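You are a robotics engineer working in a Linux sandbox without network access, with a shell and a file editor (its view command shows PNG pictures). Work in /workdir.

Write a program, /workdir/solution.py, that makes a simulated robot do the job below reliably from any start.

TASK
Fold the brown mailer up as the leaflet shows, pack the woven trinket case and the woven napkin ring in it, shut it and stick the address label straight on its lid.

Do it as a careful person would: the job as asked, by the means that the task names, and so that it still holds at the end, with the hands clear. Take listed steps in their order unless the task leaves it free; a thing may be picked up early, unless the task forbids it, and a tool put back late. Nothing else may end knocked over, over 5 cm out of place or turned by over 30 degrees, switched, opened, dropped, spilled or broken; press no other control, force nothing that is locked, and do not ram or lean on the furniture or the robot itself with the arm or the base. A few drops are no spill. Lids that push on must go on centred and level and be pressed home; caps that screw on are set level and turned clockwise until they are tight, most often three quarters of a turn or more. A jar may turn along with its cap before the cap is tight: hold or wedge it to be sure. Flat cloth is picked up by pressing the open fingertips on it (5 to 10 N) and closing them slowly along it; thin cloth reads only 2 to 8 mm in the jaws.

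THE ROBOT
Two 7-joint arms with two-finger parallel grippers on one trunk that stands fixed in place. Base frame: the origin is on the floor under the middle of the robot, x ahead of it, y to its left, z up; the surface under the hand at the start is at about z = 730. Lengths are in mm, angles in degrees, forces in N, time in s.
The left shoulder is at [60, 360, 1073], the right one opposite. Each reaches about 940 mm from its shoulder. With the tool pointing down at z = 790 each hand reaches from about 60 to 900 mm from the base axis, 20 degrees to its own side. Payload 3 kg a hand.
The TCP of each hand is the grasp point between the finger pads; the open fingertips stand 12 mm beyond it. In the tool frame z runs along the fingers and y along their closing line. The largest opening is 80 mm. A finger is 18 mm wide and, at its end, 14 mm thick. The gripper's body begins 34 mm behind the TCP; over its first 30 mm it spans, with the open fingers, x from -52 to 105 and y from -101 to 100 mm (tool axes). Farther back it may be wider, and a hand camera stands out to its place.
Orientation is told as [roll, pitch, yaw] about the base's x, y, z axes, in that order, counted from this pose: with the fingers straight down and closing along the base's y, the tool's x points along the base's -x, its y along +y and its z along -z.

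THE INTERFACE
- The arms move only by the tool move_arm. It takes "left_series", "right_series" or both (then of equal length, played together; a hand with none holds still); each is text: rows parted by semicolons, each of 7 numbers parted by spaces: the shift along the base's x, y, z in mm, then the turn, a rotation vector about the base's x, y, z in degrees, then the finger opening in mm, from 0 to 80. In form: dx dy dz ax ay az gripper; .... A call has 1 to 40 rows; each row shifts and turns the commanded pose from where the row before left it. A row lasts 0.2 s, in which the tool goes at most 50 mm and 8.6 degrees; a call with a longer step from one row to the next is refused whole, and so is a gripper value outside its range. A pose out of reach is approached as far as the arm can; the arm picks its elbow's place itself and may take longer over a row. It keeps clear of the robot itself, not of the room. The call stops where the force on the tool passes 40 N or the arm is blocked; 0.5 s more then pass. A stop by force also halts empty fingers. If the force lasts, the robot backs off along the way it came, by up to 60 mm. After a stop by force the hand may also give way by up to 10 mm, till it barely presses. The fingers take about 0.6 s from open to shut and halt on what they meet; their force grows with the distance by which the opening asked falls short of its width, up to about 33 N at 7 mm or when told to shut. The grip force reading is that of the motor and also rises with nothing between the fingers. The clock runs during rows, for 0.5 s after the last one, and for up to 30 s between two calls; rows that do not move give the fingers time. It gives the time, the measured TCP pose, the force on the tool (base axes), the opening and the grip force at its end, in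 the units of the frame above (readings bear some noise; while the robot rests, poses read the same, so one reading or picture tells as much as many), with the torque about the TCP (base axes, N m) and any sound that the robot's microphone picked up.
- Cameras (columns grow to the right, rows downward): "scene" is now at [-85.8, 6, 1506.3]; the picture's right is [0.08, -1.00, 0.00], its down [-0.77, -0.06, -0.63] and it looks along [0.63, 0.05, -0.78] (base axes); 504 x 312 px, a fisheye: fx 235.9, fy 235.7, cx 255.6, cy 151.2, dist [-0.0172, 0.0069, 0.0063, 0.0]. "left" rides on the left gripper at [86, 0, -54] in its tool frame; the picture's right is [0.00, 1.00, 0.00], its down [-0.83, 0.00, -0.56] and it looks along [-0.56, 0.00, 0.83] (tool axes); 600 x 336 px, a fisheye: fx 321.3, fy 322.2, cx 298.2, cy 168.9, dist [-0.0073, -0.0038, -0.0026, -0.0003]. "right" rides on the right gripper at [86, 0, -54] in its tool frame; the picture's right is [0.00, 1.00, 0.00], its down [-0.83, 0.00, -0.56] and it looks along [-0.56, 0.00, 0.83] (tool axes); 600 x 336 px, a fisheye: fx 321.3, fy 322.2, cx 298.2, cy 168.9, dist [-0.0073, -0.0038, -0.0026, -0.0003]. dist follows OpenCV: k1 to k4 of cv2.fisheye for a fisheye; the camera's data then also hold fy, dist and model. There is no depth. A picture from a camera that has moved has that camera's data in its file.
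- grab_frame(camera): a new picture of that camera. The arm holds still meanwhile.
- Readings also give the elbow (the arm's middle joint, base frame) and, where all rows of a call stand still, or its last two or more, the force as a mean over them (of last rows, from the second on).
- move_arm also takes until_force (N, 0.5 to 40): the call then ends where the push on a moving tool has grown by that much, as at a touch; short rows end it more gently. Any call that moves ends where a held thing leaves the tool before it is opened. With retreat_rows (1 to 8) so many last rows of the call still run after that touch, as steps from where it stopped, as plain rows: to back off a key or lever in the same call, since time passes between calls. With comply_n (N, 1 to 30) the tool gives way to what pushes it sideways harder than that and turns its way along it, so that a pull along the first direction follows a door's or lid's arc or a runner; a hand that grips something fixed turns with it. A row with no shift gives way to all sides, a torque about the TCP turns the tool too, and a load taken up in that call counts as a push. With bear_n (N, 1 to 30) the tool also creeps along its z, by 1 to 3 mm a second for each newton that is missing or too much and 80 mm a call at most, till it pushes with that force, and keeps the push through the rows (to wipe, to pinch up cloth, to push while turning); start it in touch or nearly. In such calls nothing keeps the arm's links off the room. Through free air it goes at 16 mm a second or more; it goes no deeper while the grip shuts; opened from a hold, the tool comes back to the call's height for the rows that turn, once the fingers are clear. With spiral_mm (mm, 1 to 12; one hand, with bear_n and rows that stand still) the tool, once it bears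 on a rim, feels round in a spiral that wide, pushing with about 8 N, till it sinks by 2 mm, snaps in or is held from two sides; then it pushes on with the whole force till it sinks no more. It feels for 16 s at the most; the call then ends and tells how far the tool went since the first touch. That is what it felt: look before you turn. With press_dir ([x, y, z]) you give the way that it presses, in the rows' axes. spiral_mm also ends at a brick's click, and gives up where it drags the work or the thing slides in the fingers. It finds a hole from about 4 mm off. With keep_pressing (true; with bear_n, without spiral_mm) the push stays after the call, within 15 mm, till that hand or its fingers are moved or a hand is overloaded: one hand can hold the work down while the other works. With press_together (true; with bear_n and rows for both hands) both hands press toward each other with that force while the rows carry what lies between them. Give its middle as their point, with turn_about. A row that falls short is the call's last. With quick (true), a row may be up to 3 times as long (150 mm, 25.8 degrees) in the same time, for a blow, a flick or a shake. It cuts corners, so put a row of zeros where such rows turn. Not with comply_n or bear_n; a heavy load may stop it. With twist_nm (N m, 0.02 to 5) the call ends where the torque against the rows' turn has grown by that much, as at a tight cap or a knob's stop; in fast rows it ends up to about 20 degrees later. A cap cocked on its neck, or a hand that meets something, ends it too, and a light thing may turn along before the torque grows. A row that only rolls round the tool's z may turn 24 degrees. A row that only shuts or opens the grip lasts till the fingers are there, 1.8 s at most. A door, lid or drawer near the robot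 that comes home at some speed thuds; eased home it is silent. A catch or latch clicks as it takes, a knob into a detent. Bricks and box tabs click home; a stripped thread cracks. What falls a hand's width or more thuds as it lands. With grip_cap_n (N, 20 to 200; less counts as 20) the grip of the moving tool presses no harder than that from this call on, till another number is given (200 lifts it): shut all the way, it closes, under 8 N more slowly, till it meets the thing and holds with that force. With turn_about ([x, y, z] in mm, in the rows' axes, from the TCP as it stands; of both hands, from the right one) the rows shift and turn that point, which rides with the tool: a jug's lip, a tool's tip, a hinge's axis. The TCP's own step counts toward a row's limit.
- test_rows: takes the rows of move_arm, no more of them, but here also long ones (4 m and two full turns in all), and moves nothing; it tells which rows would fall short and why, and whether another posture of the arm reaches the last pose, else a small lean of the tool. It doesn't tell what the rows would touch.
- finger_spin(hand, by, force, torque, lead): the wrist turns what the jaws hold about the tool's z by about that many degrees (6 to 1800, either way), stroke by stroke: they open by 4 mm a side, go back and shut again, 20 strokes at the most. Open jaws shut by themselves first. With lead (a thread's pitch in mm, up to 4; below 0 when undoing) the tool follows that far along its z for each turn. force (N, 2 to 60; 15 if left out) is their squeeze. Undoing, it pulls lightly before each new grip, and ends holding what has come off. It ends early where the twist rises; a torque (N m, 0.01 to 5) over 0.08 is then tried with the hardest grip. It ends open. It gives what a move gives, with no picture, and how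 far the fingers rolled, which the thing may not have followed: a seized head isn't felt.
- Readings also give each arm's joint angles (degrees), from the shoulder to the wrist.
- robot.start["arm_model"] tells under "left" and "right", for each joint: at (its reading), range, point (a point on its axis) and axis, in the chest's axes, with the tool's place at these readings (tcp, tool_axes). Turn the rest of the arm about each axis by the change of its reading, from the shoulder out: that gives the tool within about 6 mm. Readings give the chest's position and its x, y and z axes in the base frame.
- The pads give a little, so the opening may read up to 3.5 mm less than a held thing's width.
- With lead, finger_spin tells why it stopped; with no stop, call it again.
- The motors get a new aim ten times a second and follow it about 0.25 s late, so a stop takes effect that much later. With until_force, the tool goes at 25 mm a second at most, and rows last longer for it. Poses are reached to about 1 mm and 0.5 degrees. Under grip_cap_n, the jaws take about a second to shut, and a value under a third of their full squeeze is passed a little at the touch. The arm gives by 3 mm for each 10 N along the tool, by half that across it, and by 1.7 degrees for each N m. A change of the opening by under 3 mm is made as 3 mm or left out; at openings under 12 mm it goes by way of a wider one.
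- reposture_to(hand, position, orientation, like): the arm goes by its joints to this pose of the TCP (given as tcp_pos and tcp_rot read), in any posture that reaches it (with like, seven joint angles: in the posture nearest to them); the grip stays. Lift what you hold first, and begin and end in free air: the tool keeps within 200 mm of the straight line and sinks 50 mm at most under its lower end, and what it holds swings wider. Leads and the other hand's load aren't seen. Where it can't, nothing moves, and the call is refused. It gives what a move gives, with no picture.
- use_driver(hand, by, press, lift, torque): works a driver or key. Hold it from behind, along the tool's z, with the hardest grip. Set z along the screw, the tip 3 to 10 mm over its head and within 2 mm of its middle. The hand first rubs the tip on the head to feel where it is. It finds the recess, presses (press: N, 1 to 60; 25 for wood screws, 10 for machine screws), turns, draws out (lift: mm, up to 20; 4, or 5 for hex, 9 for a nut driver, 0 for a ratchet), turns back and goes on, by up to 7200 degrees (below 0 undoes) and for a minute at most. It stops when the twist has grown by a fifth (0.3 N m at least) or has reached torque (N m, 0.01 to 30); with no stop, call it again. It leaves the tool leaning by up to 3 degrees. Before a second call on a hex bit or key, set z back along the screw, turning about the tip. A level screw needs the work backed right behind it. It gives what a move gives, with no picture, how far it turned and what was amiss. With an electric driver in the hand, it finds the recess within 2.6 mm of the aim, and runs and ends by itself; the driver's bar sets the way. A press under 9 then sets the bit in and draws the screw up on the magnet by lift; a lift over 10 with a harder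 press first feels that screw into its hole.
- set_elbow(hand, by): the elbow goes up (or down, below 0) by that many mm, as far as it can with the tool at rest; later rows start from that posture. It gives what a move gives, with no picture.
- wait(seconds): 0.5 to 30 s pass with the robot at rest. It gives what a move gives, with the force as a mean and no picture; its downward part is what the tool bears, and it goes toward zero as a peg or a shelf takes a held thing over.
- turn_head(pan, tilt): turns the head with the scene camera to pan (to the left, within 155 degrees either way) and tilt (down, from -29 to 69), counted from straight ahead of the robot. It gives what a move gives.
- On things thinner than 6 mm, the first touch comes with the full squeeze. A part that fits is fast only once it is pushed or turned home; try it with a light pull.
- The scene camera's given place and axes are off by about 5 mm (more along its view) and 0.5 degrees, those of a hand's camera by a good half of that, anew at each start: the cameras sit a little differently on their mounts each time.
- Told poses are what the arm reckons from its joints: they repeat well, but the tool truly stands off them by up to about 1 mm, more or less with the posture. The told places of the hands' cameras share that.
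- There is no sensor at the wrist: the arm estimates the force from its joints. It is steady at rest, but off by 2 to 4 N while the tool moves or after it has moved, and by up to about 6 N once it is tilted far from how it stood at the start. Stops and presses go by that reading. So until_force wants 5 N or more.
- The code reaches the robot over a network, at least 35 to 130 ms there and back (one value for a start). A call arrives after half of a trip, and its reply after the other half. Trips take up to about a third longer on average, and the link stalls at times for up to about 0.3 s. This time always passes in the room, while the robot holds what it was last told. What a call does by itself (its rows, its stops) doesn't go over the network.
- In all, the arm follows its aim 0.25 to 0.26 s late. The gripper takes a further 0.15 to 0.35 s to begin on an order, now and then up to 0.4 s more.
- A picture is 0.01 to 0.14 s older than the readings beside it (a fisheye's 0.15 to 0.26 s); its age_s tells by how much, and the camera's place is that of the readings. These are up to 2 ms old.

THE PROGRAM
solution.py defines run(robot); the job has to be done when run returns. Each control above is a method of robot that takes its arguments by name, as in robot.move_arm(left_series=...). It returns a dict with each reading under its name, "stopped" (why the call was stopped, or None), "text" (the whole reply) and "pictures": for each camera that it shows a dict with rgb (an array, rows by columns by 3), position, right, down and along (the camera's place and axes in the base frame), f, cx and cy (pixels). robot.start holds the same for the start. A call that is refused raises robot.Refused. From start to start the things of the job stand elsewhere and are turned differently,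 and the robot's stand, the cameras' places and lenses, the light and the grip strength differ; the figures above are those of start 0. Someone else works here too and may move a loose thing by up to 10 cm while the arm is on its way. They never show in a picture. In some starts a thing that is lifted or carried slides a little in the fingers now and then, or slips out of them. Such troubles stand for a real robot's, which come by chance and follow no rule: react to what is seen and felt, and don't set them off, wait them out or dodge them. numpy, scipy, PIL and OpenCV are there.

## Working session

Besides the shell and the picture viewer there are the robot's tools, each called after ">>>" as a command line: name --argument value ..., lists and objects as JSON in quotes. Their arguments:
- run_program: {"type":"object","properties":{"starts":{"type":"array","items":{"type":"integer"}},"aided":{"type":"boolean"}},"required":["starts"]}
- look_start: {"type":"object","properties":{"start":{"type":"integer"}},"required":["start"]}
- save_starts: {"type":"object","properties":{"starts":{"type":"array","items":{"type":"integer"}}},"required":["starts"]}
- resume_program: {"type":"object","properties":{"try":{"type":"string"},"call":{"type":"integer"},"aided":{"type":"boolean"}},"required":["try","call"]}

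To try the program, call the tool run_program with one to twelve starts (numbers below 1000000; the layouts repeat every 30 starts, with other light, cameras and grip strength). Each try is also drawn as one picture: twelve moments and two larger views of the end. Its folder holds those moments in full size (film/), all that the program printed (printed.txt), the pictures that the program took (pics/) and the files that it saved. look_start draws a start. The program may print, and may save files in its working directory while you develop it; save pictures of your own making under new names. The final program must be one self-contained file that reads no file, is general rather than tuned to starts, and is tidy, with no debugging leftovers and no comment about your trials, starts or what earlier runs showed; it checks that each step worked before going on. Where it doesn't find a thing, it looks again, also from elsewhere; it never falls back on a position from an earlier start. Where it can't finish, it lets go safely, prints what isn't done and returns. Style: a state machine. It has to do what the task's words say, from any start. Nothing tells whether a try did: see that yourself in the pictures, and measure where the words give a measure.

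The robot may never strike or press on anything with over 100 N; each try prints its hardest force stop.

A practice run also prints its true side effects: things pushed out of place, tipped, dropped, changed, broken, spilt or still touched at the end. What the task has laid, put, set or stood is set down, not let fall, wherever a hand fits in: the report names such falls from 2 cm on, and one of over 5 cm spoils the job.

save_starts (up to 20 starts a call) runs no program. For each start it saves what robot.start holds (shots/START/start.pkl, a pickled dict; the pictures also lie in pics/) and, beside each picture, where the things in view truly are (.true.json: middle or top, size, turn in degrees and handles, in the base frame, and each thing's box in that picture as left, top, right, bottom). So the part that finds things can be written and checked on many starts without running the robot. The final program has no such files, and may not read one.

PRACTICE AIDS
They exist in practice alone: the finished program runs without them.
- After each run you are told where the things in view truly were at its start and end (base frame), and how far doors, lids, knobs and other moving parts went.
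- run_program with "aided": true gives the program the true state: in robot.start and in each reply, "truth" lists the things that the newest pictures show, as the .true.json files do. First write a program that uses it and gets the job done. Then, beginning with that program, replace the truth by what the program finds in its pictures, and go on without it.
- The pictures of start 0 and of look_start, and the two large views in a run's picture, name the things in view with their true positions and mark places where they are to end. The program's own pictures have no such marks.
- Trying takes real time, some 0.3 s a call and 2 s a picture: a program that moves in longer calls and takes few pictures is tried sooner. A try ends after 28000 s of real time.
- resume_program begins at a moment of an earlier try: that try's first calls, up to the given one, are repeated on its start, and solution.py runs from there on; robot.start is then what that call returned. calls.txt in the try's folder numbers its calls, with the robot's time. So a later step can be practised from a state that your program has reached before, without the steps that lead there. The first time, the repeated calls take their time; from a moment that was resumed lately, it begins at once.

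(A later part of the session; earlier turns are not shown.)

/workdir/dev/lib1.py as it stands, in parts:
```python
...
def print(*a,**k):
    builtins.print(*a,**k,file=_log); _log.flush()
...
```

```bash
cd /workdir; ./dev/L 220 1; python3 -c "
import cv2,glob,numpy as np
f=sorted(glob.glob('runs/038_start0/pics/*_left.png'))[-4:]
print(f)
I=[cv2.imread(x) for x in f]
cv2.imwrite('pics/a.png',np.vstack([np.hstack(I[:2]),np.hstack(I[2:])]))"
```

```text
17:06:06
== 038_start0
3 t155 free l[-94.  -52.   94.8] F[ 0  1 -1] r[90.  -9.5 30.6] F[ 2 -1  1] | 492 -39 733 -90 0  back=84 front=91 LbackEar=85 RfrontEar=90 Rinner=112 Router=90 Rtop=68
5 t156 look l[-49.9 -56.3  84.4] F[0 1 0] r[90.3 -9.4 30.6] F[ 2 -1  0] | 492 -39 732 -90 0  back=84 front=91 LbackEar=85 RbackEar=90 RfrontEar=90 Rinner=112 Router=90 Rtop=68
7 t158 look l[-38.7 -57.8  82.3] F[-4  1 -1] r[90.1 -9.4 30.5] F[ 1 -1  1] | 492 -40 733 -90 0  back=84 front=91 LbackEar=85 RbackEar=90 RfrontEar=90 Rinner=112 Router=90 Rtop=68
   J [-14  43  52 147  10 -24 -59] [ 26  27   2 138  -4  15  31] elb [ 321  357 1269] [ 253 -264 1318]
9 t160 look l[-38.5 -57.8  82.5] F[-4  1 -1] r[90.2 -9.4 30.5] F[ 1 -1  1] | 492 -45 732 -90 0  back=81 front=79 LbackEar=85 RbackEar=89 RfrontEar=89 Rinner=102 Router=89 Rtop=61
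11 t161 look l[-38.5 -57.8  82.5] F[-4  1 -1] r[90.1 -9.3 30.7] F[ 1 -1  2] | 492 -47 731 -90 0  back=81 front=76 LbackEar=85 RbackEar=89 RfrontEar=89 Rinner=94 Router=88 Rtop=58
['runs/038_start0/pics/102_left.png', 'runs/038_start0/pics/105_left.png', 'runs/038_start0/pics/107_left.png', 'runs/038_start0/pics/109_left.png']
```

View /workdir/pics/a.png

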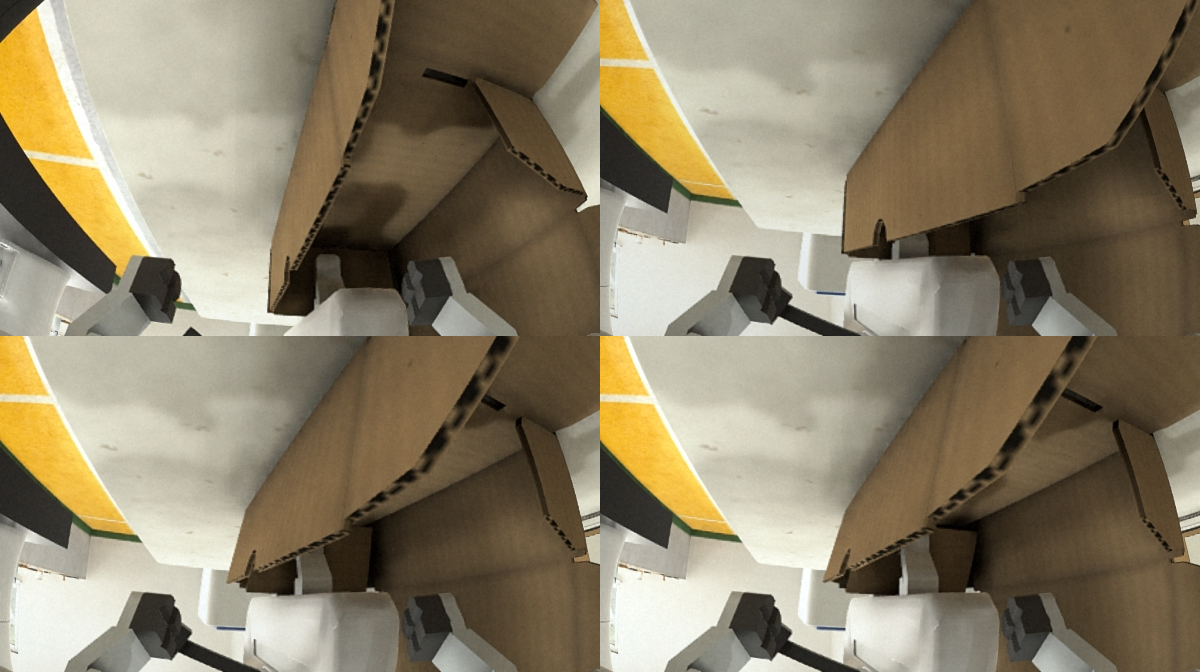

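```bash
cd /workdir; ls; ls dev; cat dev/lib1.py; cat dev/sB.py; cat dev/sC.py
```

```text
dev
pics
runs
shots
solution.py
start0
summ.py
L
X.pkl
cam.py
e1.py
e10.py
e11.py
e12.py
e13.py
e14.py
e15.py
e16.py
e17.py
e18.py
e19.py
e2.py
e20.py
e21.py
e22.py
e23.py
e24.py
e25.py
e26.py
e27.py
e28.py
e29.py
e3.py
e30.py
e31.py
e32.py
e33.py
e4.py
e5.py
e6.py
e7.py
e8.py
e9.py
fit2.py
fitarm.py
ikt.py
kin.py
lib0.py
lib1.py
mont.py
o1
o2
r1.py
sB.py
sC.py
sim.py
t1.py
t2.py
t3.py
t4.py
t5.py
t6.py
import numpy as np, cv2, math, json, pickle, time, builtins, os, sys
from scipy.spatial.transform import Rotation as Rot
_log=open('log.txt','w') if 'runs' in os.getcwd() else sys.stdout
def print(*a,**k):
    builtins.print(*a,**k,file=_log); _log.flush()
np.set_printoptions(precision=1,suppress=True)
L,R='left','right'
R0=np.diag([-1.,1.,-1.])
def V(*a): return np.array(a,float)
def rpy(r=0,p=0,y=0): return Rot.from_euler('xyz',[r,p,y],degrees=True).as_matrix()@R0
def rot(axis,deg):
    a=np.asarray(axis,float); return Rot.from_rotvec(a/np.linalg.norm(a)*math.radians(deg)).as_matrix()
def sin(d): return math.sin(math.radians(d))
def cos(d): return math.cos(math.radians(d))
U,Vv,W=np.eye(3)
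def hand(cam,lean=0,to=None):
    """fingers down, camera toward cam (angle from +u, or vector), body leaned toward `to`"""
    x=V(cos(cam),sin(cam),0) if np.isscalar(cam) else np.asarray(cam,float)
    M=np.column_stack([x,np.cross(-W,x),-W])
    if lean: M=rot(np.cross(W,V(cos(to),sin(to),0) if np.isscalar(to) else to),lean)@M
    return M
def at(p,M,c=(0,0,12.3),g=None): return (np.asarray(p,float)-M@np.asarray(c,float),M,g)
def low(M): return V(-9*np.sign(round(M[2,0],3)),0,12.3)
SHT={'brown mailer ':'','right ':'R','left ':'L',' wall':'','wall ':'','lid wing':'wing','tuck flap':'tuck',' ear':'Ear'}
def short(n):
    for a,c in SHT.items(): n=n.replace(a,c)
    return n
class Abort(Exception): pass
class Bot:
    strict=True
    def __init__(s,robot):
        s.r=robot; s.last=robot.start; s.p={};s.R={};s.g={}; s.T={}; s.fresh=set(); s.n=0
        for h in(L,R): s.sync(h); s.g[h]=min(80,max(0,s.last[h+'_finger_gap']))
        s.take(s.last); s.M=np.eye(3); s.o=V(0,0,730)
    def take(s,rep):
        s.last={**s.last,**rep}; s.fresh=set()
        for t in rep.get('truth') or []: s.T[t['name']]=t; s.fresh.add(t['name'])
        s.extra=[l for l in rep['text'].split('\n') if not l.startswith(('clock','left_','right_','chest','head pan','stops so far','left joints allow','right joints allow'))]
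        return rep
    def frame(s,x=None,y=None,yaw=None):
        if x is None: m=s.T['brown mailer']; x,y,yaw=m['centre'][0],m['centre'][1],m['yaw']
        s.o=V(x,y,730); s.M=rot(W,yaw)
    def sync(s,h): s.p[h]=np.array(s.last[h+'_tcp_pos'],float); s.R[h]=rpy(*s.last[h+'_tcp_rot'])
    def pos(s,h): return s.M.T@(np.array(s.last[h+'_tcp_pos'],float)-s.o)
    def cmd(s,h): return s.M.T@(s.p[h]-s.o)
    def ori(s,h): return s.M.T@s.R[h]
    def force(s,h): return s.M.T@np.array(s.last[h+'_wrist_force'],float)
    def ang(s,n):
        for k,t in s.T.items():
            if short(k)==n: return t['now']
    def path(s,h,wps,step,ang):
        out=[];p,M,g=s.p[h],s.R[h],s.g[h]
        for w in wps:
            w=tuple(w)+(None,)*(3-len(w))
            p1=p if w[0] is None else s.o+s.M@np.array(w[0],float); M1=M if w[1] is None else s.M@w[1]; g=g if w[2] is None else w[2]
            rv=Rot.from_matrix(M1@M.T).as_rotvec()
            n=max(1,int(math.ceil(max(np.linalg.norm(p1-p)/step,np.degrees(np.linalg.norm(rv))/ang)-1e-6)))
            for i in range(1,n+1): out.append((p+(p1-p)*i/n,Rot.from_rotvec(rv*i/n).as_matrix()@M,g))
            p,M=p1,M1
        return out
    def mv(s,left=None,right=None,step=45,ang=8,**kw):
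        paths={h:s.path(h,w,step,ang) for h,w in((L,left),(R,right)) if w}
        n=max(len(v) for v in paths.values())
        paths={h:v+[v[-1]]*(n-len(v)) for h,v in paths.items()}
        for k in range(0,n,40):
            args={}
            for h,v in paths.items():
                rows=[]
                for p,M,g in v[k:k+40]:
                    d=p-s.p[h]; a=Rot.from_matrix(M@s.R[h].T).as_rotvec(degrees=True)
                    rows.append(' '.join('%.3f'%x for x in [*d,*a,g])); s.p[h],s.R[h],s.g[h]=p,M,g
                args[h+'_series']='; '.join(rows)
            s.take(s.r.move_arm(**args,**kw)); s.n+=1
            if s.extra and not(kw.get('until_force') and s.last['stopped'] and 'limit' not in s.last['stopped']): print('   !!',[l[:230] for l in s.extra],*[np.array(s.last[h+'_joint angles']) for h in paths])
            reset=any('measured one' in l or 'out of reach' in l for l in s.extra)
            if kw.get('bear_n') and not s.last['stopped']:
                for h in paths: s.sync(h)
            elif s.last['stopped'] and not kw.get('until_force'):
                for h in(L,R): s.sync(h)
            elif reset or s.last['stopped']:
                for h in paths: s.sync(h)
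            for h in paths:
                e=np.linalg.norm(s.cmd(h)-s.pos(h))
                if e>13 and not kw.get('bear_n'): print('   !! off',h,s.cmd(h),s.pos(h),s.last[h+'_joint angles'])
            if s.strict and (any('out of reach' in l for l in s.extra) or 'limit' in (s.last['stopped'] or '')): s.S('ABORT'); raise Abort()
            if s.last['stopped']: break
        return s.last
    def test(s,left=None,right=None):
        paths={h:s.path(h,w,3000,60) for h,w in((L,left),(R,right)) if w}; n=max(len(v) for v in paths.values()); args={}
        for h,v in paths.items():
            p,M=s.p[h],s.R[h]; r=[]
            for q,N,g in v+[v[-1]]*(n-len(v)):
                r.append(' '.join('%.3f'%x for x in [*(q-p),*Rot.from_matrix(N@M.T).as_rotvec(degrees=True),g])); p,M=q,N
            args[h+'_series']='; '.join(r)
        t=s.r.test_rows(**args)['text']
        return 'ok' if t.startswith('every') else t.replace(' hand would fall short','').replace('the arm would meet','meets').replace(' (1 is at the shoulder)','')[:110]
    def go(s,h,*wps,**kw): return s.mv(**{h:list(wps)},**kw)
    def by(s,h,d,**kw): return s.go(h,(s.cmd(h)+np.asarray(d,float),),**kw)
    def bear(s,h,n,rows=6,**kw):
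        s.go(h,*[(None,)]*rows,bear_n=n,keep_pressing=True,**kw)
    def off(s,h,d=(0,0,25)):
        s.by(h,d); s.sync(h)
    def pic(s,cam): s.n+=1; return s.take(s.r.grab_frame(camera=cam))['pictures'][cam]
    def wait(s,t): s.n+=1; return s.take(s.r.wait(seconds=t))
    def S(s,tag='',hs=(L,R),th=1.5):
        m=s.T.get('brown mailer')
        print('%d t%.0f'%(s.n,s.last['clock']),tag,*['%s%s F%s'%(h[0],s.pos(h),np.round(s.force(h)).astype(int)) for h in hs],'|',*([*[int(x) for x in m['centre']],int(m['yaw']),m['tilt'],'' if 'brown mailer' in s.fresh else '(old)'] if m else []),' '.join('%s=%.0f'%(short(n),t['now']) if abs(t['now'])>8 else '%s=%.1f'%(short(n),t['now']) for n,t in sorted(s.T.items()) if 'now' in t and n in s.fresh and abs(t['now'])>th))
    def J(s): print('   J',*[np.round(s.last[h+'_joint angles']).astype(int) for h in(L,R)],'elb',*[np.round(s.last[h+'_elbow']).astype(int) for h in(L,R)])
def run(robot):
    try: main(Bot(robot))
    except Abort: print('aborted')
HB=V(0,51.5,1.4)
def dirn(phi): return V(0,-cos(phi),sin(phi))
def stageB(b,work,u=-68,snap=lambda *a:0):
    G=lambda lean:hand(180,lean,180); Mr=lambda rho,lean=10:rot(U,rho)@G(lean)
    MH=hand(72,26,50); ph=V(40,101,2.8)
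    b.mv([at((u,-120,120),Mr(18,-8),g=80)],[at(ph+V(100,0,150),hand(0),g=0),at(ph+V(0,0,60),MH,low(MH))])
    def push(phi,r):
        lean=np.interp(phi,[20,75],[-8,8]); return at(HB+V(u,0,0)+dirn(phi)*r,Mr(18,lean),V(0,-40,12.3)+G(lean).T@W*14)
    b.mv([push(0,170)],[at(ph+V(0,0,8),MH,low(MH))],step=25)
    b.go(R,at(ph-V(0,0,3),MH,low(MH)),until_force=6); b.bear(R,18); b.S('held'); b.J(); snap('held')
    b.go(L,push(0,153),until_force=5,step=3); b.S('touch')
    b.go(L,*[push(p,158) for p in(0,2,4,6,9,12,16,20,25,30)],*[push(p,159) for p in range(35,76,5)]); b.S('70'); snap('70')
    grip=lambda phi,rho,r=130:at(HB+V(u,0,0)+dirn(phi)*103+dirn(90-rho)*(r-103),Mr(rho))
    b.go(L,grip(90,0),step=10,ang=5); b.S('90'); b.J(); snap('90')
    b.go(L,(None,None,0)); b.S('pinch'); print(b.last['left_finger_gap']); snap('pinch')
    b.off(R,(0,15,20)); b.go(R,at((100,170,60),MH),at((280,100,170),hand(30,10,20)))
    b.go(L,*[grip(p,90-p,129) for p in(95,100,105,110,115,120,125,130,135,139,143)]); b.S('140'); snap('140')
    b.wait(6); b.S('hold')
    b.go(L,*[grip(p,90-p,130) for p in range(140,94,-5)],grip(90,0,132),grip(82,8,133)); b.S('82')
    b.frame(*work)
    b.go(L,grip(82,8,133),step=20); b.S('moved'); b.J()
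    b.go(L,grip(77,13,130),*[grip(p,p/5.5,128.5) for p in range(70,-1,-5)]); b.S('flat'); b.J(); snap('flat')
def side_hand(s,cam,lean=0,to=0):
    return hand(cam,lean,to) if s>0 else hand(180-cam,lean,180-to)
def fing(M,d,g,z=12.3,y=7):
    """point of the finger that lies toward d"""
    return V(0,np.sign(M[:,1]@np.asarray(d,float))*(g/2+y),z)
def frontear(b,h,s,snap,top=120):
    m=V(s,1,1); M=side_hand(s,0,20,0); c=fing(M,Vv,80)
    P=lambda a,r=32,w=26:at(m*V(90+r*cos(a),-51.5+r*sin(a),w),M,c)
    b.go(h,at(m*V(150,-85,110),M,c,80),at(m*V(124,-82,26),M,c)); snap('fe0')
    b.go(h,*[P(a) for a in range(-40,41,20)],*[P(a) for a in np.linspace(60,top,4)],P(127),P(134),step=10); b.S('fe132')
    b.wait(5)
    b.go(h,*[P(a) for a in(100,80,60)],at(m*V(135,-25,30),M,c),step=15); b.S('out'); snap('out')
def backear(b,h,s,snap,back=77,g=36):
    m=V(s,1,1); y=np.sign(side_hand(s,0)[1,1])
    def P(a,rad=33,w=27):
        M=side_hand(s,np.interp(a,[0,50,100],[0,-28,-45]),36,np.interp(a,[25,100],[0,-20]))
        return at(m*(V(90,51.5+w/math.tan(math.radians(back)),w)+V(cos(a),-sin(a),0)*rad),M,V(0,y*(g/2+7),12.3),g)
    p=P(-30,42); d=m*V(45,0,10)
    b.go(h,(p[0]+d,p[1],g)); snap('be')
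    b.go(h,p,P(-15,36),*[P(e) for e in range(0,101,15)],P(100),step=10); b.S('be100'); snap('be100')
    M=side_hand(s,-80,12,-50); Q=lambda u,v,w=27:at(m*V(u,v,w),M,g=0)
    b.go(h,P(70),P(40),(P(40)[0]+m*V(45,0,10),),Q(165,20,32)); b.S('turn'); snap('turn')
    b.go(h,Q(140,20),Q(105,18),step=12); b.S('q0'); snap('q0')
    for q in((88,22),(80,28),(75,34),(73,39)):
        b.go(h,Q(*q),step=6); b.S('q'); snap('q')
    b.wait(5); b.S('held')
    b.go(h,Q(85,24),Q(105,18),Q(150,18),step=20); b.S('out'); snap('out')
def takeover(b,h,s,snap,v0,u=70):
    o=L if h==R else R; M=side_hand(s,0,10,0); P=lambda u,w,g=None:(V(s*u,v0,w),M,g)
    b.go(h,P(130,120,40),P(u+10,95)); b.go(h,P(u,39),step=20); b.go(h,(None,None,0)); b.by(h,(0,0,-2.5)); b.S('pinch %.1f'%b.last[h+'_finger_gap'])
    b.go(o,(None,None,40)); b.by(o,(-s*12,0,70)); b.S('free')
def palmhold(b,h,s,snap,v0,u=83):
    o=L if h==R else R; M=rot(U,-4)@side_hand(s,0,4,0)
    P=lambda v,w,g=None,u=u:(V(s*u,v0+v,w),M,g)
    b.go(h,P(0,120,46,150),P(16,100),P(16,40)); b.S('above'); snap('above')
    b.go(h,P(16,29),P(8,28.5),P(0,27.5),step=3); b.S('drag')
    b.go(h,P(0,37,41),P(13,37),P(13,28),step=4); b.S('press')
    b.go(h,P(7,26.7),P(0,24.5),step=3); b.S('drag')
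    b.go(h,(None,None,0)); b.S('pinch %.1f'%b.last[h+'_finger_gap']); snap('pinch')
    b.go(o,(None,None,40)); b.by(o,(-s*12,0,70)); b.S('free')
def sidewall(b,h,s,snap,v0=-10):
    m=V(s,1,1)
    M=side_hand(s,-90); f=lambda g:fing(M,-s*U,g,y=0)
    b.go(h,at(m*V(235,v0,110),M,f(50),50),at(m*V(230,v0,50),M,f(50)),at(m*V(205,v0,50),M,f(50))); b.S('turned'); snap('turned')
    P=lambda u,w,g=50:at(m*V(u,v0,w),M,f(g),g)
    b.go(h,P(180,55),P(160,70),P(138,86),P(115,95),step=10); b.S('vert'); snap('vert')
    b.go(h,P(95,98),P(75,92),step=8); b.S('r1'); snap('r1')
    b.go(h,P(60,80,70),P(52,64,70),step=8); b.S('r2'); snap('r2')
    b.go(h,P(49,50,70),P(50,35,66),step=5); b.S('r3'); snap('r3')
    b.go(h,P(56,26,56),P(66,22,38),step=5); b.S('r4'); snap('r4')
    b.go(h,P(76,20,22),step=5); b.S('r5'); snap('r5')
    b.go(h,P(85.2,20,9),step=3); b.S('r6'); snap('r6')
def liftflap(b,h,s,snap):
    o=L if h==R else R; m=V(s,1,1); M=side_hand(s,0,25,0); c=V(-9,0,12.3)
    p,N=b.cmd(o),b.ori(o); piv=m*V(-93.3,0,0); v1=-15
    tilt=lambda a:(piv+rot(Vv,-s*a)@(p-piv),rot(Vv,-s*a)@N)
    b.go(h,at(m*V(250,v1,90),M,c,0))
    b.mv(**{o:[tilt(a) for a in(1.5,3,4.5,6,7.5,9)],h:[at(m*V(230,v1,12),M,c)]},step=15); b.S('lift'); snap('lift')
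    b.go(h,at(m*V(203,v1,12),M,c),step=8); b.S('under')
    b.go(o,*[tilt(a) for a in(7.5,6,4.5,3,1.5,0)]); b.S('down'); snap('down')
    b.go(h,*[at(m*V(93.3+r*cos(a),v1,1.4+r*sin(a)),M,c) for a,r in((10,104),(20,100),(35,97),(50,95),(65,95),(78,95),(86,95))],step=10); b.S('up'); snap('up')
    b.go(h,at(m*V(170,v1,105),M,c),at(m*V(220,v1,120),M,c))
```

```bash
cd /workdir; cat dev/e29.py; echo ------; cat dev/e30.py; echo ------; cat dev/e31.py; echo -----; cat dev/e32.py; echo -----; cat dev/e33.py; ls runs; cat dev/L
```

```text
def main(b):
    b.frame(491.5,-39,-90); no=lambda t:0
    b.g[L]=0; v0=-52.5; b.by(L,(0,0,-1.5))
    backear(b,R,1,no); b.J()
    frontear(b,R,1,no)
    takeover(b,R,1,no,v0); b.J(); b.pic('right')
    b.go(L,at((-200,-20,130),side_hand(-1,0,20,0))); b.pic('scene'); b.S('')
    backear(b,L,-1,no); b.J()
    frontear(b,L,-1,no); b.J()
    palmhold(b,L,-1,no,v0); b.J(); b.pic('left')
    liftflap(b,R,1,no)
    sidewall(b,R,1,no)
    M=side_hand(1,-90)
    for w,g in((16,10),(13,10),(10,10),(10,0)):
        b.go(R,at((89.9,-10,w),M,g=g),(None,),(None,),step=2); b.S('press %d %.1f'%(w,b.last['right_finger_gap']))
    b.pic('right')
    b.go(R,at((89.9,-10,18),M,g=30),(None,),(None,)); b.S('open')
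    b.by(R,(0,0,70)); b.S('up'); b.pic('right'); b.pic('left')
------
def main(b):
    b.frame(491.5,-39,-90); no=lambda t:0
    b.g[R]=0; v0=-52.5; b.by(R,(0,0,-2))
    palmhold(b,L,-1,no,v0); b.J(); b.pic('left')
    liftflap(b,R,1,no)
    sidewall(b,R,1,no)
    M=side_hand(1,-90)
    for w,g in((16,10),(13,10),(10,10),(10,0)):
        b.go(R,at((89.9,-10,w),M,g=g),(None,),(None,),step=2); b.S('press %d %.1f'%(w,b.last['right_finger_gap']))
    b.pic('right')
    b.go(R,at((89.9,-10,18),M,g=30),(None,),(None,)); b.S('open')
    b.by(R,(0,0,70)); b.S('up'); b.pic('right'); b.pic('left')
------
def main(b):
    b.frame(491.3,-39,-90); no=lambda t:0
    b.g[L]=0; MR=side_hand(1,-90)
    def P(w,g,u=89.9,v=-10): return at((u,v,w),MR,g=g)
    def S(t):
        a=[b.ang(n) for n in('Router','Rtop','Rinner','back')]
        tab=93.3+57*cos(a[0])+6.8*cos(a[0]+a[1])+57.6*cos(sum(a[:3])); z=1.4+57*sin(a[0])+6.8*sin(a[0]+a[1])+57.6*sin(sum(a[:3]))
        print(b.n,t,'gap %.1f'%b.last['right_finger_gap'],b.pos(R),b.force(R),a,'tab %.1f %.1f'%(tab,z))
    b.go(R,*[P(19,30,85)]*4); S('open')
    b.go(R,P(16,30,85),P(13,30,85),P(11,30,85)); S('press')
    for g in(27,24,21,18,15,12):
        b.go(R,*[P(11,g,85+(27-g)*0.25)]*3); S('g%d'%g)
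    b.go(R,*[P(11,0)]*4); S('shut')
    b.go(R,*[P(7,0)]*2); S('shut+')
    b.go(R,*[P(7,13)]*3); S('13')
    b.go(R,*[P(5,13)]*3); S('13+')
    b.go(R,*[P(7,17)]*3); S('17')
    b.go(R,*[P(7,25)]*3); S('25')
    b.go(R,*[P(19,25)]*3); S('up')
-----
def main(b):
    b.frame(491.3,-39,-90); no=lambda t:0
    b.g[L]=0; MR=side_hand(1,-90)
    def P(w,g,u=89.9,v=-10): return at((u,v,w),MR,g=g)
    def S(t):
        a=[b.ang(n) for n in('Router','Rtop','Rinner','back')]
        tab=93.3+57*cos(a[0])+6.8*cos(a[0]+a[1])+57.6*cos(sum(a[:3])); z=1.4+57*sin(a[0])+6.8*sin(a[0]+a[1])+57.6*sin(sum(a[:3]))
        print(b.n,t,'gap %.1f'%b.last['right_finger_gap'],b.pos(R),b.force(R),a,'tab %.1f %.1f'%(tab,z))
    b.go(R,*[P(19,0)]*6); S('shut')
    for w in(15,12,9,6,4): b.go(R,*[P(w,0)]*2); S('w%d'%w)
    for g in(9,10,11,12):
        b.go(R,*[P(20,16)]*4); b.go(R,*[P(20,g)]*6); S('g%d'%g)
        b.go(R,*[P(w,g) for w in(16,13,10,7,7)]); S('   pressed')
-----
def main(b):
    b.frame(491.3,-39,-90); no=lambda t:0
    b.g[L]=0; MR=side_hand(1,-90)
    def P(w,g,u=89.9,v=-10): return at((u,v,w),MR,g=g)
    b.go(R,*[P(19,0,v=-25)]*2,*[P(19,0,v=-25)]*6) if 0 else b.go(R,*[P(19,0)]*6)
    b.go(L,(None,None,40)); b.by(L,(-10,0,70)); b.S('free')
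    M=hand(180,25,180)
    b.go(L,at((-45,-55,75),hand(190,20,190),g=80)); b.pic('left'); b.S('look')
    b.go(L,at((-30,-55,75),hand(200,38,200),g=80)); b.pic('left'); b.S('look'); b.J()
    b.go(R,*[P(19,22)]*4); b.pic('left'); b.S('look')
    b.go(R,*[P(19,40)]*4); b.pic('left'); b.S('look')
003_start0
004_start0
005_start0
006_start0
007_start0
008_start0
009_start0
010_start0
011_start0
012_start6
013_start6
014_start5
014_start6
014_start9
015_start0
016_start0
016_start6
017_start6
018_start0
018_start6
019_start0
020_start6
020_start7
021_start0
022_start1
022_start6
022_start9
023_start1
023_start6
024_start0
025_start6
026_start6
027_start0
028_start0
029_start0
030_start0
031_start0
032_start0
033_start0
034_start0
035_start0
036_start0
037_start0
038_start0
#!/bin/bash
cd /workdir; date +%T; for r in $(ls runs | tail -${2:-1}); do d=runs/$r; echo "== $r"; cat $d/log.txt | cut -c1-${1:-200}; tail -5 $d/printed.txt; done
```

```bash
cd /workdir; cat runs/035_start0/log.txt | cut -c1-260; echo; cat runs/036_start0/log.txt | cut -c1-200; echo; cat runs/037_start0/log.txt | cut -c1-200; cat shots/0/pics/000_scene.true.json | head -c 6000; ls runs/035_start0 runs/035_start0/film
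```

```text
2 t114 above l[-83.1 -35.8  40.5] F[0 2 0] r[ 69.9 -51.4  39.1] F[ 1 -2 12] | 492 -39 732 -90 0  back=62 front=90 LbackEar=86 RbackEar=86 RfrontEar=89
3 t117 drag l[-83.4 -51.9  29.4] F[-1  4  2] r[ 69.8 -51.4  39. ] F[ 1 -2 11] | 492 -39 731 -90 0  back=78 front=90 LbackEar=87 RbackEar=86 RfrontEar=89
4 t119 press l[-83.8 -38.7  29.2] F[-2  1  4] r[ 69.6 -51.5  39. ] F[-1 -1 10] | 492 -39 731 -90 0  back=77 front=90 LbackEar=86 RbackEar=86 RfrontEar=89
5 t121 drag l[-83.6 -51.3  26.5] F[-3  4  4] r[ 69.6 -51.4  38.9] F[-1 -3 14] | 492 -39 731 -90 0  back=89 front=90 LbackEar=88 RbackEar=86 RfrontEar=89
6 t122 pinch 2.9 l[-83.5 -51.5  26.8] F[-3  4  4] r[ 69.7 -50.3  39.2] F[-1  2  8] | 491 -39 731 -90 0  back=88 front=91 LbackEar=88 RbackEar=86 RfrontEar=89
8 t125 free l[-82.6 -51.8  26.8] F[-1  2  3] r[ 82.  -51.6 104.6] F[-2 -2  0] | 491 -39 732 -90 0  back=87 front=92 LbackEar=88 LfrontEar=-1.8 RbackEar=86 RfrontEar=89
   J [ 23  30  14 136  -7  16 -48] [ 18  11  14 150  22  16 -79] elb [ 260  255 1308] [ 185 -298 1368]
11 t128 lift l[-87.1 -52.   29.3] F[1 2 6] r[243.7 -15.1  17. ] F[-1 -2  2] | 489 -37 741 -91 5  back=87 front=92 LbackEar=81 LfrontEar=-1.6 Louter=3.0 Ltop=1.8
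12 t129 under l[-87.4 -51.5  28.8] F[-2  1  5] r[217.9 -15.   17.2] F[ 6 -1  0] | 490 -37 739 -91 4  back=87 front=92 LbackEar=81 LfrontEar=-1.6 Louter=3.0 Ltop=1.8 RfrontEar=89
13 t131 down l[-84.5 -52.1  26.7] F[-5 -1  6] r[216.9 -14.7  17.4] F[4 0 1] | 490 -38 731 -90 0  back=86 front=93 LbackEar=85 LfrontEar=-1.9 RfrontEar=89 Rinner=4.2 Router=7.4 Rtop=4.7
14 t135 up l[-83.7 -51.4  26.6] F[-3  1  5] r[114.7 -13.8 102.5] F[ 5 -1  5] | 491 -38 731 -89 0  front=92 LbackEar=88 RbackEar=87 RfrontEar=89 Rinner=10 Router=72 Rtop=24
16 t140 turned l[-83.2 -51.6  26.7] F[0 2 4] r[230.1  -9.9  60.7] F[ 3 -2  2] | 491 -38 732 -90 0  back=86 front=92 LbackEar=88 Rinner=8 Router=28 Rtop=19
17 t143 vert l[-83.3 -51.6  26.7] F[-2  3  3] r[140.2 -10.4 105.1] F[ 3 -1 -1] | 491 -38 732 -90 0  front=92 LbackEar=88 RbackEar=87 RfrontEar=89 Rinner=8 Router=72 Rtop=28
18 t145 r1 l[-83.4 -51.6  26.7] F[-2  2  4] r[ 99.6 -10.6 101.6] F[3 0 1] | 491 -38 732 -90 0  front=92 LbackEar=88 RbackEar=90 RfrontEar=90 Rinner=12 Router=90 Rtop=38
19 t147 r2 l[-83.5 -51.6  26.7] F[-2  2  5] r[ 86.5 -10.5  75. ] F[2 0 5] | 491 -38 732 -90 0  front=92 LbackEar=88 RbackEar=90 RfrontEar=90 Rinner=24 Router=90 Rtop=66
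20 t148 r3 l[-83.1 -52.   26.7] F[1 0 4] r[ 82.2 -10.4  46. ] F[0 0 4] | 491 -39 732 -90 0  front=92 LbackEar=88 RbackEar=90 RfrontEar=90 Rinner=59 Router=90 Rtop=70
21 t150 r4 l[-82.7 -51.8  26.6] F[1 0 3] r[ 84.9 -10.6  32.2] F[-1 -1  2] | 491 -39 732 -90 0  front=92 LbackEar=87 RbackEar=89 RfrontEar=89 Rinner=78 Router=88 Rtop=76
22 t151 r5 l[-82.3 -51.6  26.8] F[1 1 4] r[ 86.4 -10.6  29.9] F[-2 -2  1] | 491 -40 732 -90 0  back=85 front=92 LbackEar=87 RbackEar=89 RfrontEar=89 Rinner=91 Router=89 Rtop=75
23 t152 r6 l[-82.8 -51.5  26.6] F[0 1 4] r[ 89.9 -10.7  29.7] F[ 2 -1  1] | 491 -39 732 -90 0  front=92 LbackEar=86 RbackEar=90 RfrontEar=90 Rinner=110 Router=90 Rtop=69
24 t154 press 16 9.7 l[-83.  -51.4  26.4] F[1 2 3] r[89.4 -9.9 28.4] F[ 2 -4  8] | 492 -39 731 -90 0  front=92 LbackEar=86 RbackEar=90 RfrontEar=90 Rinner=110 Router=90 Rtop=69
25 t155 press 13 9.7 l[-83.  -51.4  26.4] F[1 2 3] r[89.4 -9.8 28.3] F[ 4 -6 13] | 492 -39 731 -90 0  front=92 LbackEar=86 RbackEar=90 RfrontEar=90 Rinner=110 Router=90 Rtop=69
26 t157 press 10 9.7 l[-83.1 -51.4  26.4] F[1 2 3] r[89.3 -9.6 28.2] F[ 5 -9 21] | 492 -39 731 -90 0  front=92 LbackEar=86 RbackEar=90 RfrontEar=90 Rinner=109 Router=90 Rtop=70
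27 t158 press 10 9.0 l[-83.1 -51.4  26.4] F[1 3 4] r[89.5 -9.5 28.1] F[ 5 -6 19] | 492 -39 731 -90 0  front=92 LbackEar=86 RbackEar=90 RfrontEar=90 Rinner=110 Router=90 Rtop=70
29 t159 open l[-83.2 -51.5  26.4] F[0 2 5] r[ 89.  -10.2  28.5] F[-1 -2  2] | 492 -39 731 -90 0  back=85 front=92 LbackEar=86 RbackEar=89 RfrontEar=89 Rinner=98 Router=89 Rtop=68
30 t160 up l[-83.1 -52.   26.5] F[0 1 5] r[ 89.6 -10.2  98.2] F[ 1 -1  0] | 491 -39 732 -90 0  front=92 LbackEar=86 RbackEar=86 RfrontEar=89 Rinner=64 Router=51 Rtop=40

1 open gap 30.6 [85.  -9.5 31.2] [ 0.6 -1.1  0.7] [88.3, 73.2, 86.1, 84.6] tab 66.6 7.3
2 press gap 30.6 [84.6 -8.9 27.6] [-0.6 -3.8 13.5] [88.4, 76.8, 83.4, 84.7] tab 67.3 6.5
3 g27 gap 27.7 [84.5 -8.8 27.6] [-0.8 -4.4 13.5] [88.4, 76.8, 84.7, 84.7] tab 68.5 6.0
4 g24 gap 24.1 [84.3 -8.7 27.6] [-0.7 -4.5 13.6] [88.6, 76.4, 86.9, 84.7] tab 70.2 5.4
5 g21 gap 22.3 [84.6 -8.7 27.6] [-2.  -4.8 14.1] [88.7, 76.0, 88.7, 84.7] tab 71.6 5.0
   !! ['stopped in row 3 (right hand): the held thing left the tool; the commanded pose is now the measured one'] [ 26.4  27.5   2.  138.2  -4.   14.   31.9]
6 g18 gap 17.3 [86.6 -8.5 27.7] [-0.3 -0.4  1.8] [89.1, 77.0, 93.1, 82.3] tab 76.8 3.4
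7 g15 gap 17.3 [86.7 -8.6 27.5] [-0.6 -0.6 11.6] [89.1, 76.9, 93.4, 82.1] tab 77.0 3.4
8 g12 gap 15.8 [87.3 -8.4 27.3] [-3.   0.4 12.8] [89.2, 75.2, 96.3, 82.1] tab 78.2 3.4
9 shut gap 15.1 [87.7 -8.4 27.3] [-3.7  0.2 11.9] [89.2, 74.1, 98.2, 82.1] tab 79.1 3.4
10 shut+ gap 14.8 [87.8 -8.4 27.4] [-0.9 -3.  21.6] [89.3, 73.6, 99.0, 82.1] tab 79.4 3.4
11 13 gap 13.3 [89.4 -8.1 29. ] [-1.3 -1.4  0.8] [89.6, 68.8, 106.7, 81.2] tab 82.5 3.5
12 13+ gap 13.0 [89.  -7.7 28.1] [ 1.9 -4.6 24.5] [89.6, 71.2, 104.4, 81.3] tab 82.5 3.2
13 17 gap 16.9 [89.  -7.7 28.1] [ 2.  -4.7 20.5] [89.5, 71.2, 104.4, 81.3] tab 82.5 3.3
14 25 gap 25.2 [88.9 -7.6 28.6] [-1.7 -1.6  2.2] [89.0, 69.0, 98.6, 81.3] tab 74.6 4.9
15 up gap 25.2 [90.1 -9.9 30.9] [-0.4  1.   0.3] [89.1, 68.2, 100.1, 81.3] tab 75.4 4.8

1 shut gap 9.0 [90.4 -9.8 30.4] [ 0.3 -2.5 -0.4] [90.0, 68.3, 111.8, 84.5] tab 87.1 3.3
2 w15 gap 9.0 [90.  -9.6 29.1] [ 0.7 -3.5  7.3] [90.0, 68.4, 111.6, 84.5] tab 87.0 3.3
3 w12 gap 9.0 [89.9 -9.5 29.1] [ 2.3 -5.5 14.4] [90.0, 68.4, 111.7, 84.5] tab 87.1 3.3
4 w9 gap 9.0 [89.9 -9.4 29. ] [ 3.5 -7.8 22.8] [90.0, 68.3, 111.7, 84.5] tab 87.0 3.3
5 w6 gap 9.0 [89.8 -9.3 29. ] [  5.2 -10.7  29.7] [90.0, 68.3, 111.7, 84.5] tab 87.0 3.3
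6 w4 gap 9.0 [89.8 -9.2 29. ] [  5.9 -12.3  35. ] [90.0, 68.3, 111.7, 84.5] tab 87.0 3.3
8 g9 gap 9.4 [ 89.8 -10.   31.5] [-0.8 -0.8  0.3] [90.1, 66.3, 113.5, 84.5] tab 86.9 3.5
9    pressed gap 9.4 [89.9 -9.1 28.3] [ 5.6 -8.2 25.2] [90.0, 69.2, 110.6, 84.6] tab 86.7 3.2
11 g10 gap 9.7 [89.9 -9.6 31.8] [-2.3 -1.3 -0.1] [90.1, 67.5, 112.0, 84.6] tab 86.5 3.4
12    pressed gap 10.1 [89.7 -9.1 28. ] [ 4.2 -6.5 23.3] [89.9, 69.8, 109.3, 84.6] tab 86.0 3.2
14 g11 gap 11.2 [89.4 -9.8 32.1] [-1.1  0.  -0.4] [89.9, 67.2, 110.5, 84.6] tab 84.7 3.5
15    pressed gap 11.2 [89.8 -9.4 27.9] [ 4.7 -7.  22.7] [89.9, 70.2, 108.0, 84.6] tab 85.1 3.1
17 g12 gap 12.6 [ 90.1 -10.   31.5] [-0.3 -0.2  0.4] [89.9, 67.6, 110.1, 84.6] tab 84.7 3.5
18    pressed gap 12.6 [89.7 -9.3 27.8] [ 4.  -8.2 25.3] [89.8, 70.5, 106.9, 84.7] tab 84.3 3.2
{"time_s": 0.0, "things": [{"name": "brown mailer", "centre": [410.0, -30.0, 731.0], "size": [186.0, 103.0, 3.0], "yaw": -84.0, "tilt": 0, "foot_top_z": [730.0, 733.0], "box": [250, 167, 301, 190]}, {"name": "woven trinket case", "centre": [421.0, 275.0, 741.0], "size": [56.0, 56.0, 22.0], "yaw": -167.0, "tilt": 0, "foot_top_z": [730.0, 752.0], "box": [191, 163, 206, 175]}, {"name": "brown mailer inside", "top": [414.0, -30.0, 733.0], "size": [142.0, 76.0], "yaw": -84.0}, {"name": "woven napkin ring", "centre": [534.0, 216.0, 740.0], "size": [50.0, 52.0, 21.0], "yaw": 26.0, "tilt": 0, "foot_top_z": [730.0, 751.0], "box": [212, 142, 223, 154]}, {"name": "address label", "centre": [689.0, -242.0, 805.0], "size": [60.0, 80.0, 0.0], "yaw": -92.0, "tilt": 0, "foot_top_z": [805.0, 806.0], "box": [317, 112, 332, 125]}, {"name": "label feeder", "centre": [732.0, -243.0, 767.0], "size": [120.0, 118.0, 75.0], "yaw": -92.0, "tilt": 0, "foot_top_z": [730.0, 805.0], "box":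 [307, 103, 337, 133]}, {"name": "brown mailer right lid wing", "centre": [578.0, -116.0, 731.0], "handles": [[590.0, -134.0, 731.0]], "moves": "turns", "axis": [-0.99, -0.1, 0.0], "pivot": [574.0, -96.0, 731.0], "now": 0.0, "shut_open": [90.0, 0.0], "box": [291, 138, 302, 155]}, {"name": "brown mailer right back ear", "centre": [499.0, -134.0, 731.0], "handles": [[497.0, -151.0, 731.0]], "moves": "turns", "axis": [-0.99, -0.1, 0.0], "pivot": [499.0, -112.0, 731.0], "now": 0.0, "shut_open": [90.0, 0.0], "box": [294, 155, 307, 165]}, {"name": "brown mailer right inner wall", "centre": [429.0, -214.0, 731.0], "handles": [[431.0, -234.0, 731.0]], "moves": "turns", "axis": [-0.99, -0.1, 0.0], "pivot": [426.0, -187.0, 731.0], "now": -0.0, "shut_open": [90.0, 0.0], "box": [313, 166, 330, 188]}, {"name": "brown mailer right wall top", "centre": [425.0, -183.0, 731.0], "moves": "turns", "axis": [-0.99, -0.1, 0.0], "pivot": [425.0, -180.0, 731.0], "now": -0.0, "shut_open": [90.0, 0.0]}, {"name": "brown mailer right outer wall", "centre": [422.0, -152.0, 731.0], "moves": "turns", "axis": [-0.99, -0.1, 0.0], "pivot": [419.0, -123.0, 731.0], "now": -0.0, "shut_open": [90.0, 0.0], "box": [297, 165, 315, 190]}, {"name": "brown mailer lid", "centre": [567.0, -14.0, 731.0], "moves": "turns", "axis": [0.1, -0.99, 0.0], "pivot": [518.0, -19.0, 731.0], "now": -0.0, "shut_open": [90.0, 0.0], "box": [253, 137, 292, 156]}, {"name": "brown mailer tuck flap", "centre": [642.0, -6.0, 731.0], "handles": [[659.0, -5.0, 731.0]], "moves": "turns", "axis": [0.1, -0.99, 0.0], "pivot": [617.0, -9.0, 731.0], "now": -0.0, "shut_open": [90.0, 0.0], "box": [253, 129, 288, 138]}, {"name": "brown mailer back wall", "centre": [489.0, -22.0, 731.0], "moves": "turns", "axis": [0.1, -0.99, 0.0], "pivot": [461.0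, -25.0, 731.0], "now": -0.0, "shut_open": [90.0, 0.0], "box": [252, 155, 297, 167]}, {"name": "brown mailer right front ear", "centre": [343.0, -150.0, 731.0], "handles": [[349.0, -167.0, 731.0]], "moves": "turns", "axis": [-0.99, -0.1, 0.0], "pivot": [339.0, -128.0, 731.0], "now": -0.0, "shut_open": [90.0, 0.0], "box": [300, 189, 313, 202]}, {"name": "brown mailer left lid wing", "centre": [557.0, 88.0, 731.0], "handles": [[565.0, 108.0, 731.0]], "moves": "turns", "axis": [0.99, 0.1, 0.0], "pivot": [557.0, 67.0, 731.0], "now": 0.0, "shut_open": [90.0, 0.0], "box": [241, 139, 253, 156]}]}runs/035_start0:
calls.txt
film
film.png
log.txt
pics
printed.txt
solution.py

runs/035_start0/film:
00_36s.png
01_50s.png
02_56s.png
03_71s.png
04_82s.png
05_96s.png
06_102s.png
07_114s.png
08_128s.png
09_143s.png
10_151s.png
11_160s.png
```

View /workdir/start0/pics/000_scene.png

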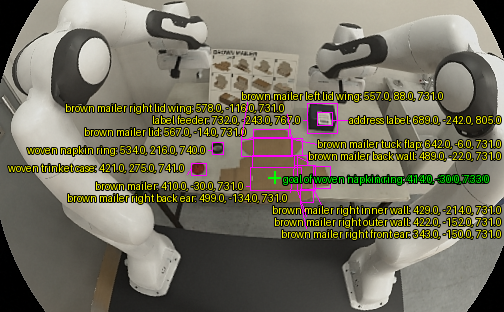

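```bash
cd /workdir; ls runs/038_start0/pics | tail -14; cat runs/038_start0/log.txt; python3 -c "
import cv2,numpy as np,glob
fs=sorted(glob.glob('runs/038_start0/pics/*left.png'))[-4:]
print(fs)
ims=[cv2.imread(f) for f in fs]
out=[]
for im in ims[:2]:
    g=(255*(im/255.)**0.55).astype(np.uint8)
    out.append(cv2.resize(g,None,fx=2,fy=2,interpolation=cv2.INTER_CUBIC))
cv2.imwrite('/tmp/a.png',np.vstack(out))
"
```

```text
102_left.json
102_left.png
105_left.json
105_left.png
107_left.json
107_left.png
109_left.json
109_left.png
3 t155 free l[-94.  -52.   94.8] F[ 0  1 -1] r[90.  -9.5 30.6] F[ 2 -1  1] | 492 -39 733 -90 0  back=84 front=91 LbackEar=85 RfrontEar=90 Rinner=112 Router=90 Rtop=68
5 t156 look l[-49.9 -56.3  84.4] F[0 1 0] r[90.3 -9.4 30.6] F[ 2 -1  0] | 492 -39 732 -90 0  back=84 front=91 LbackEar=85 RbackEar=90 RfrontEar=90 Rinner=112 Router=90 Rtop=68
7 t158 look l[-38.7 -57.8  82.3] F[-4  1 -1] r[90.1 -9.4 30.5] F[ 1 -1  1] | 492 -40 733 -90 0  back=84 front=91 LbackEar=85 RbackEar=90 RfrontEar=90 Rinner=112 Router=90 Rtop=68
   J [-14  43  52 147  10 -24 -59] [ 26  27   2 138  -4  15  31] elb [ 321  357 1269] [ 253 -264 1318]
9 t160 look l[-38.5 -57.8  82.5] F[-4  1 -1] r[90.2 -9.4 30.5] F[ 1 -1  1] | 492 -45 732 -90 0  back=81 front=79 LbackEar=85 RbackEar=89 RfrontEar=89 Rinner=102 Router=89 Rtop=61
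11 t161 look l[-38.5 -57.8  82.5] F[-4  1 -1] r[90.1 -9.3 30.7] F[ 1 -1  2] | 492 -47 731 -90 0  back=81 front=76 LbackEar=85 RbackEar=89 RfrontEar=89 Rinner=94 Router=88 Rtop=58
['runs/038_start0/pics/102_left.png', 'runs/038_start0/pics/105_left.png', 'runs/038_start0/pics/107_left.png', 'runs/038_start0/pics/109_left.png']
```

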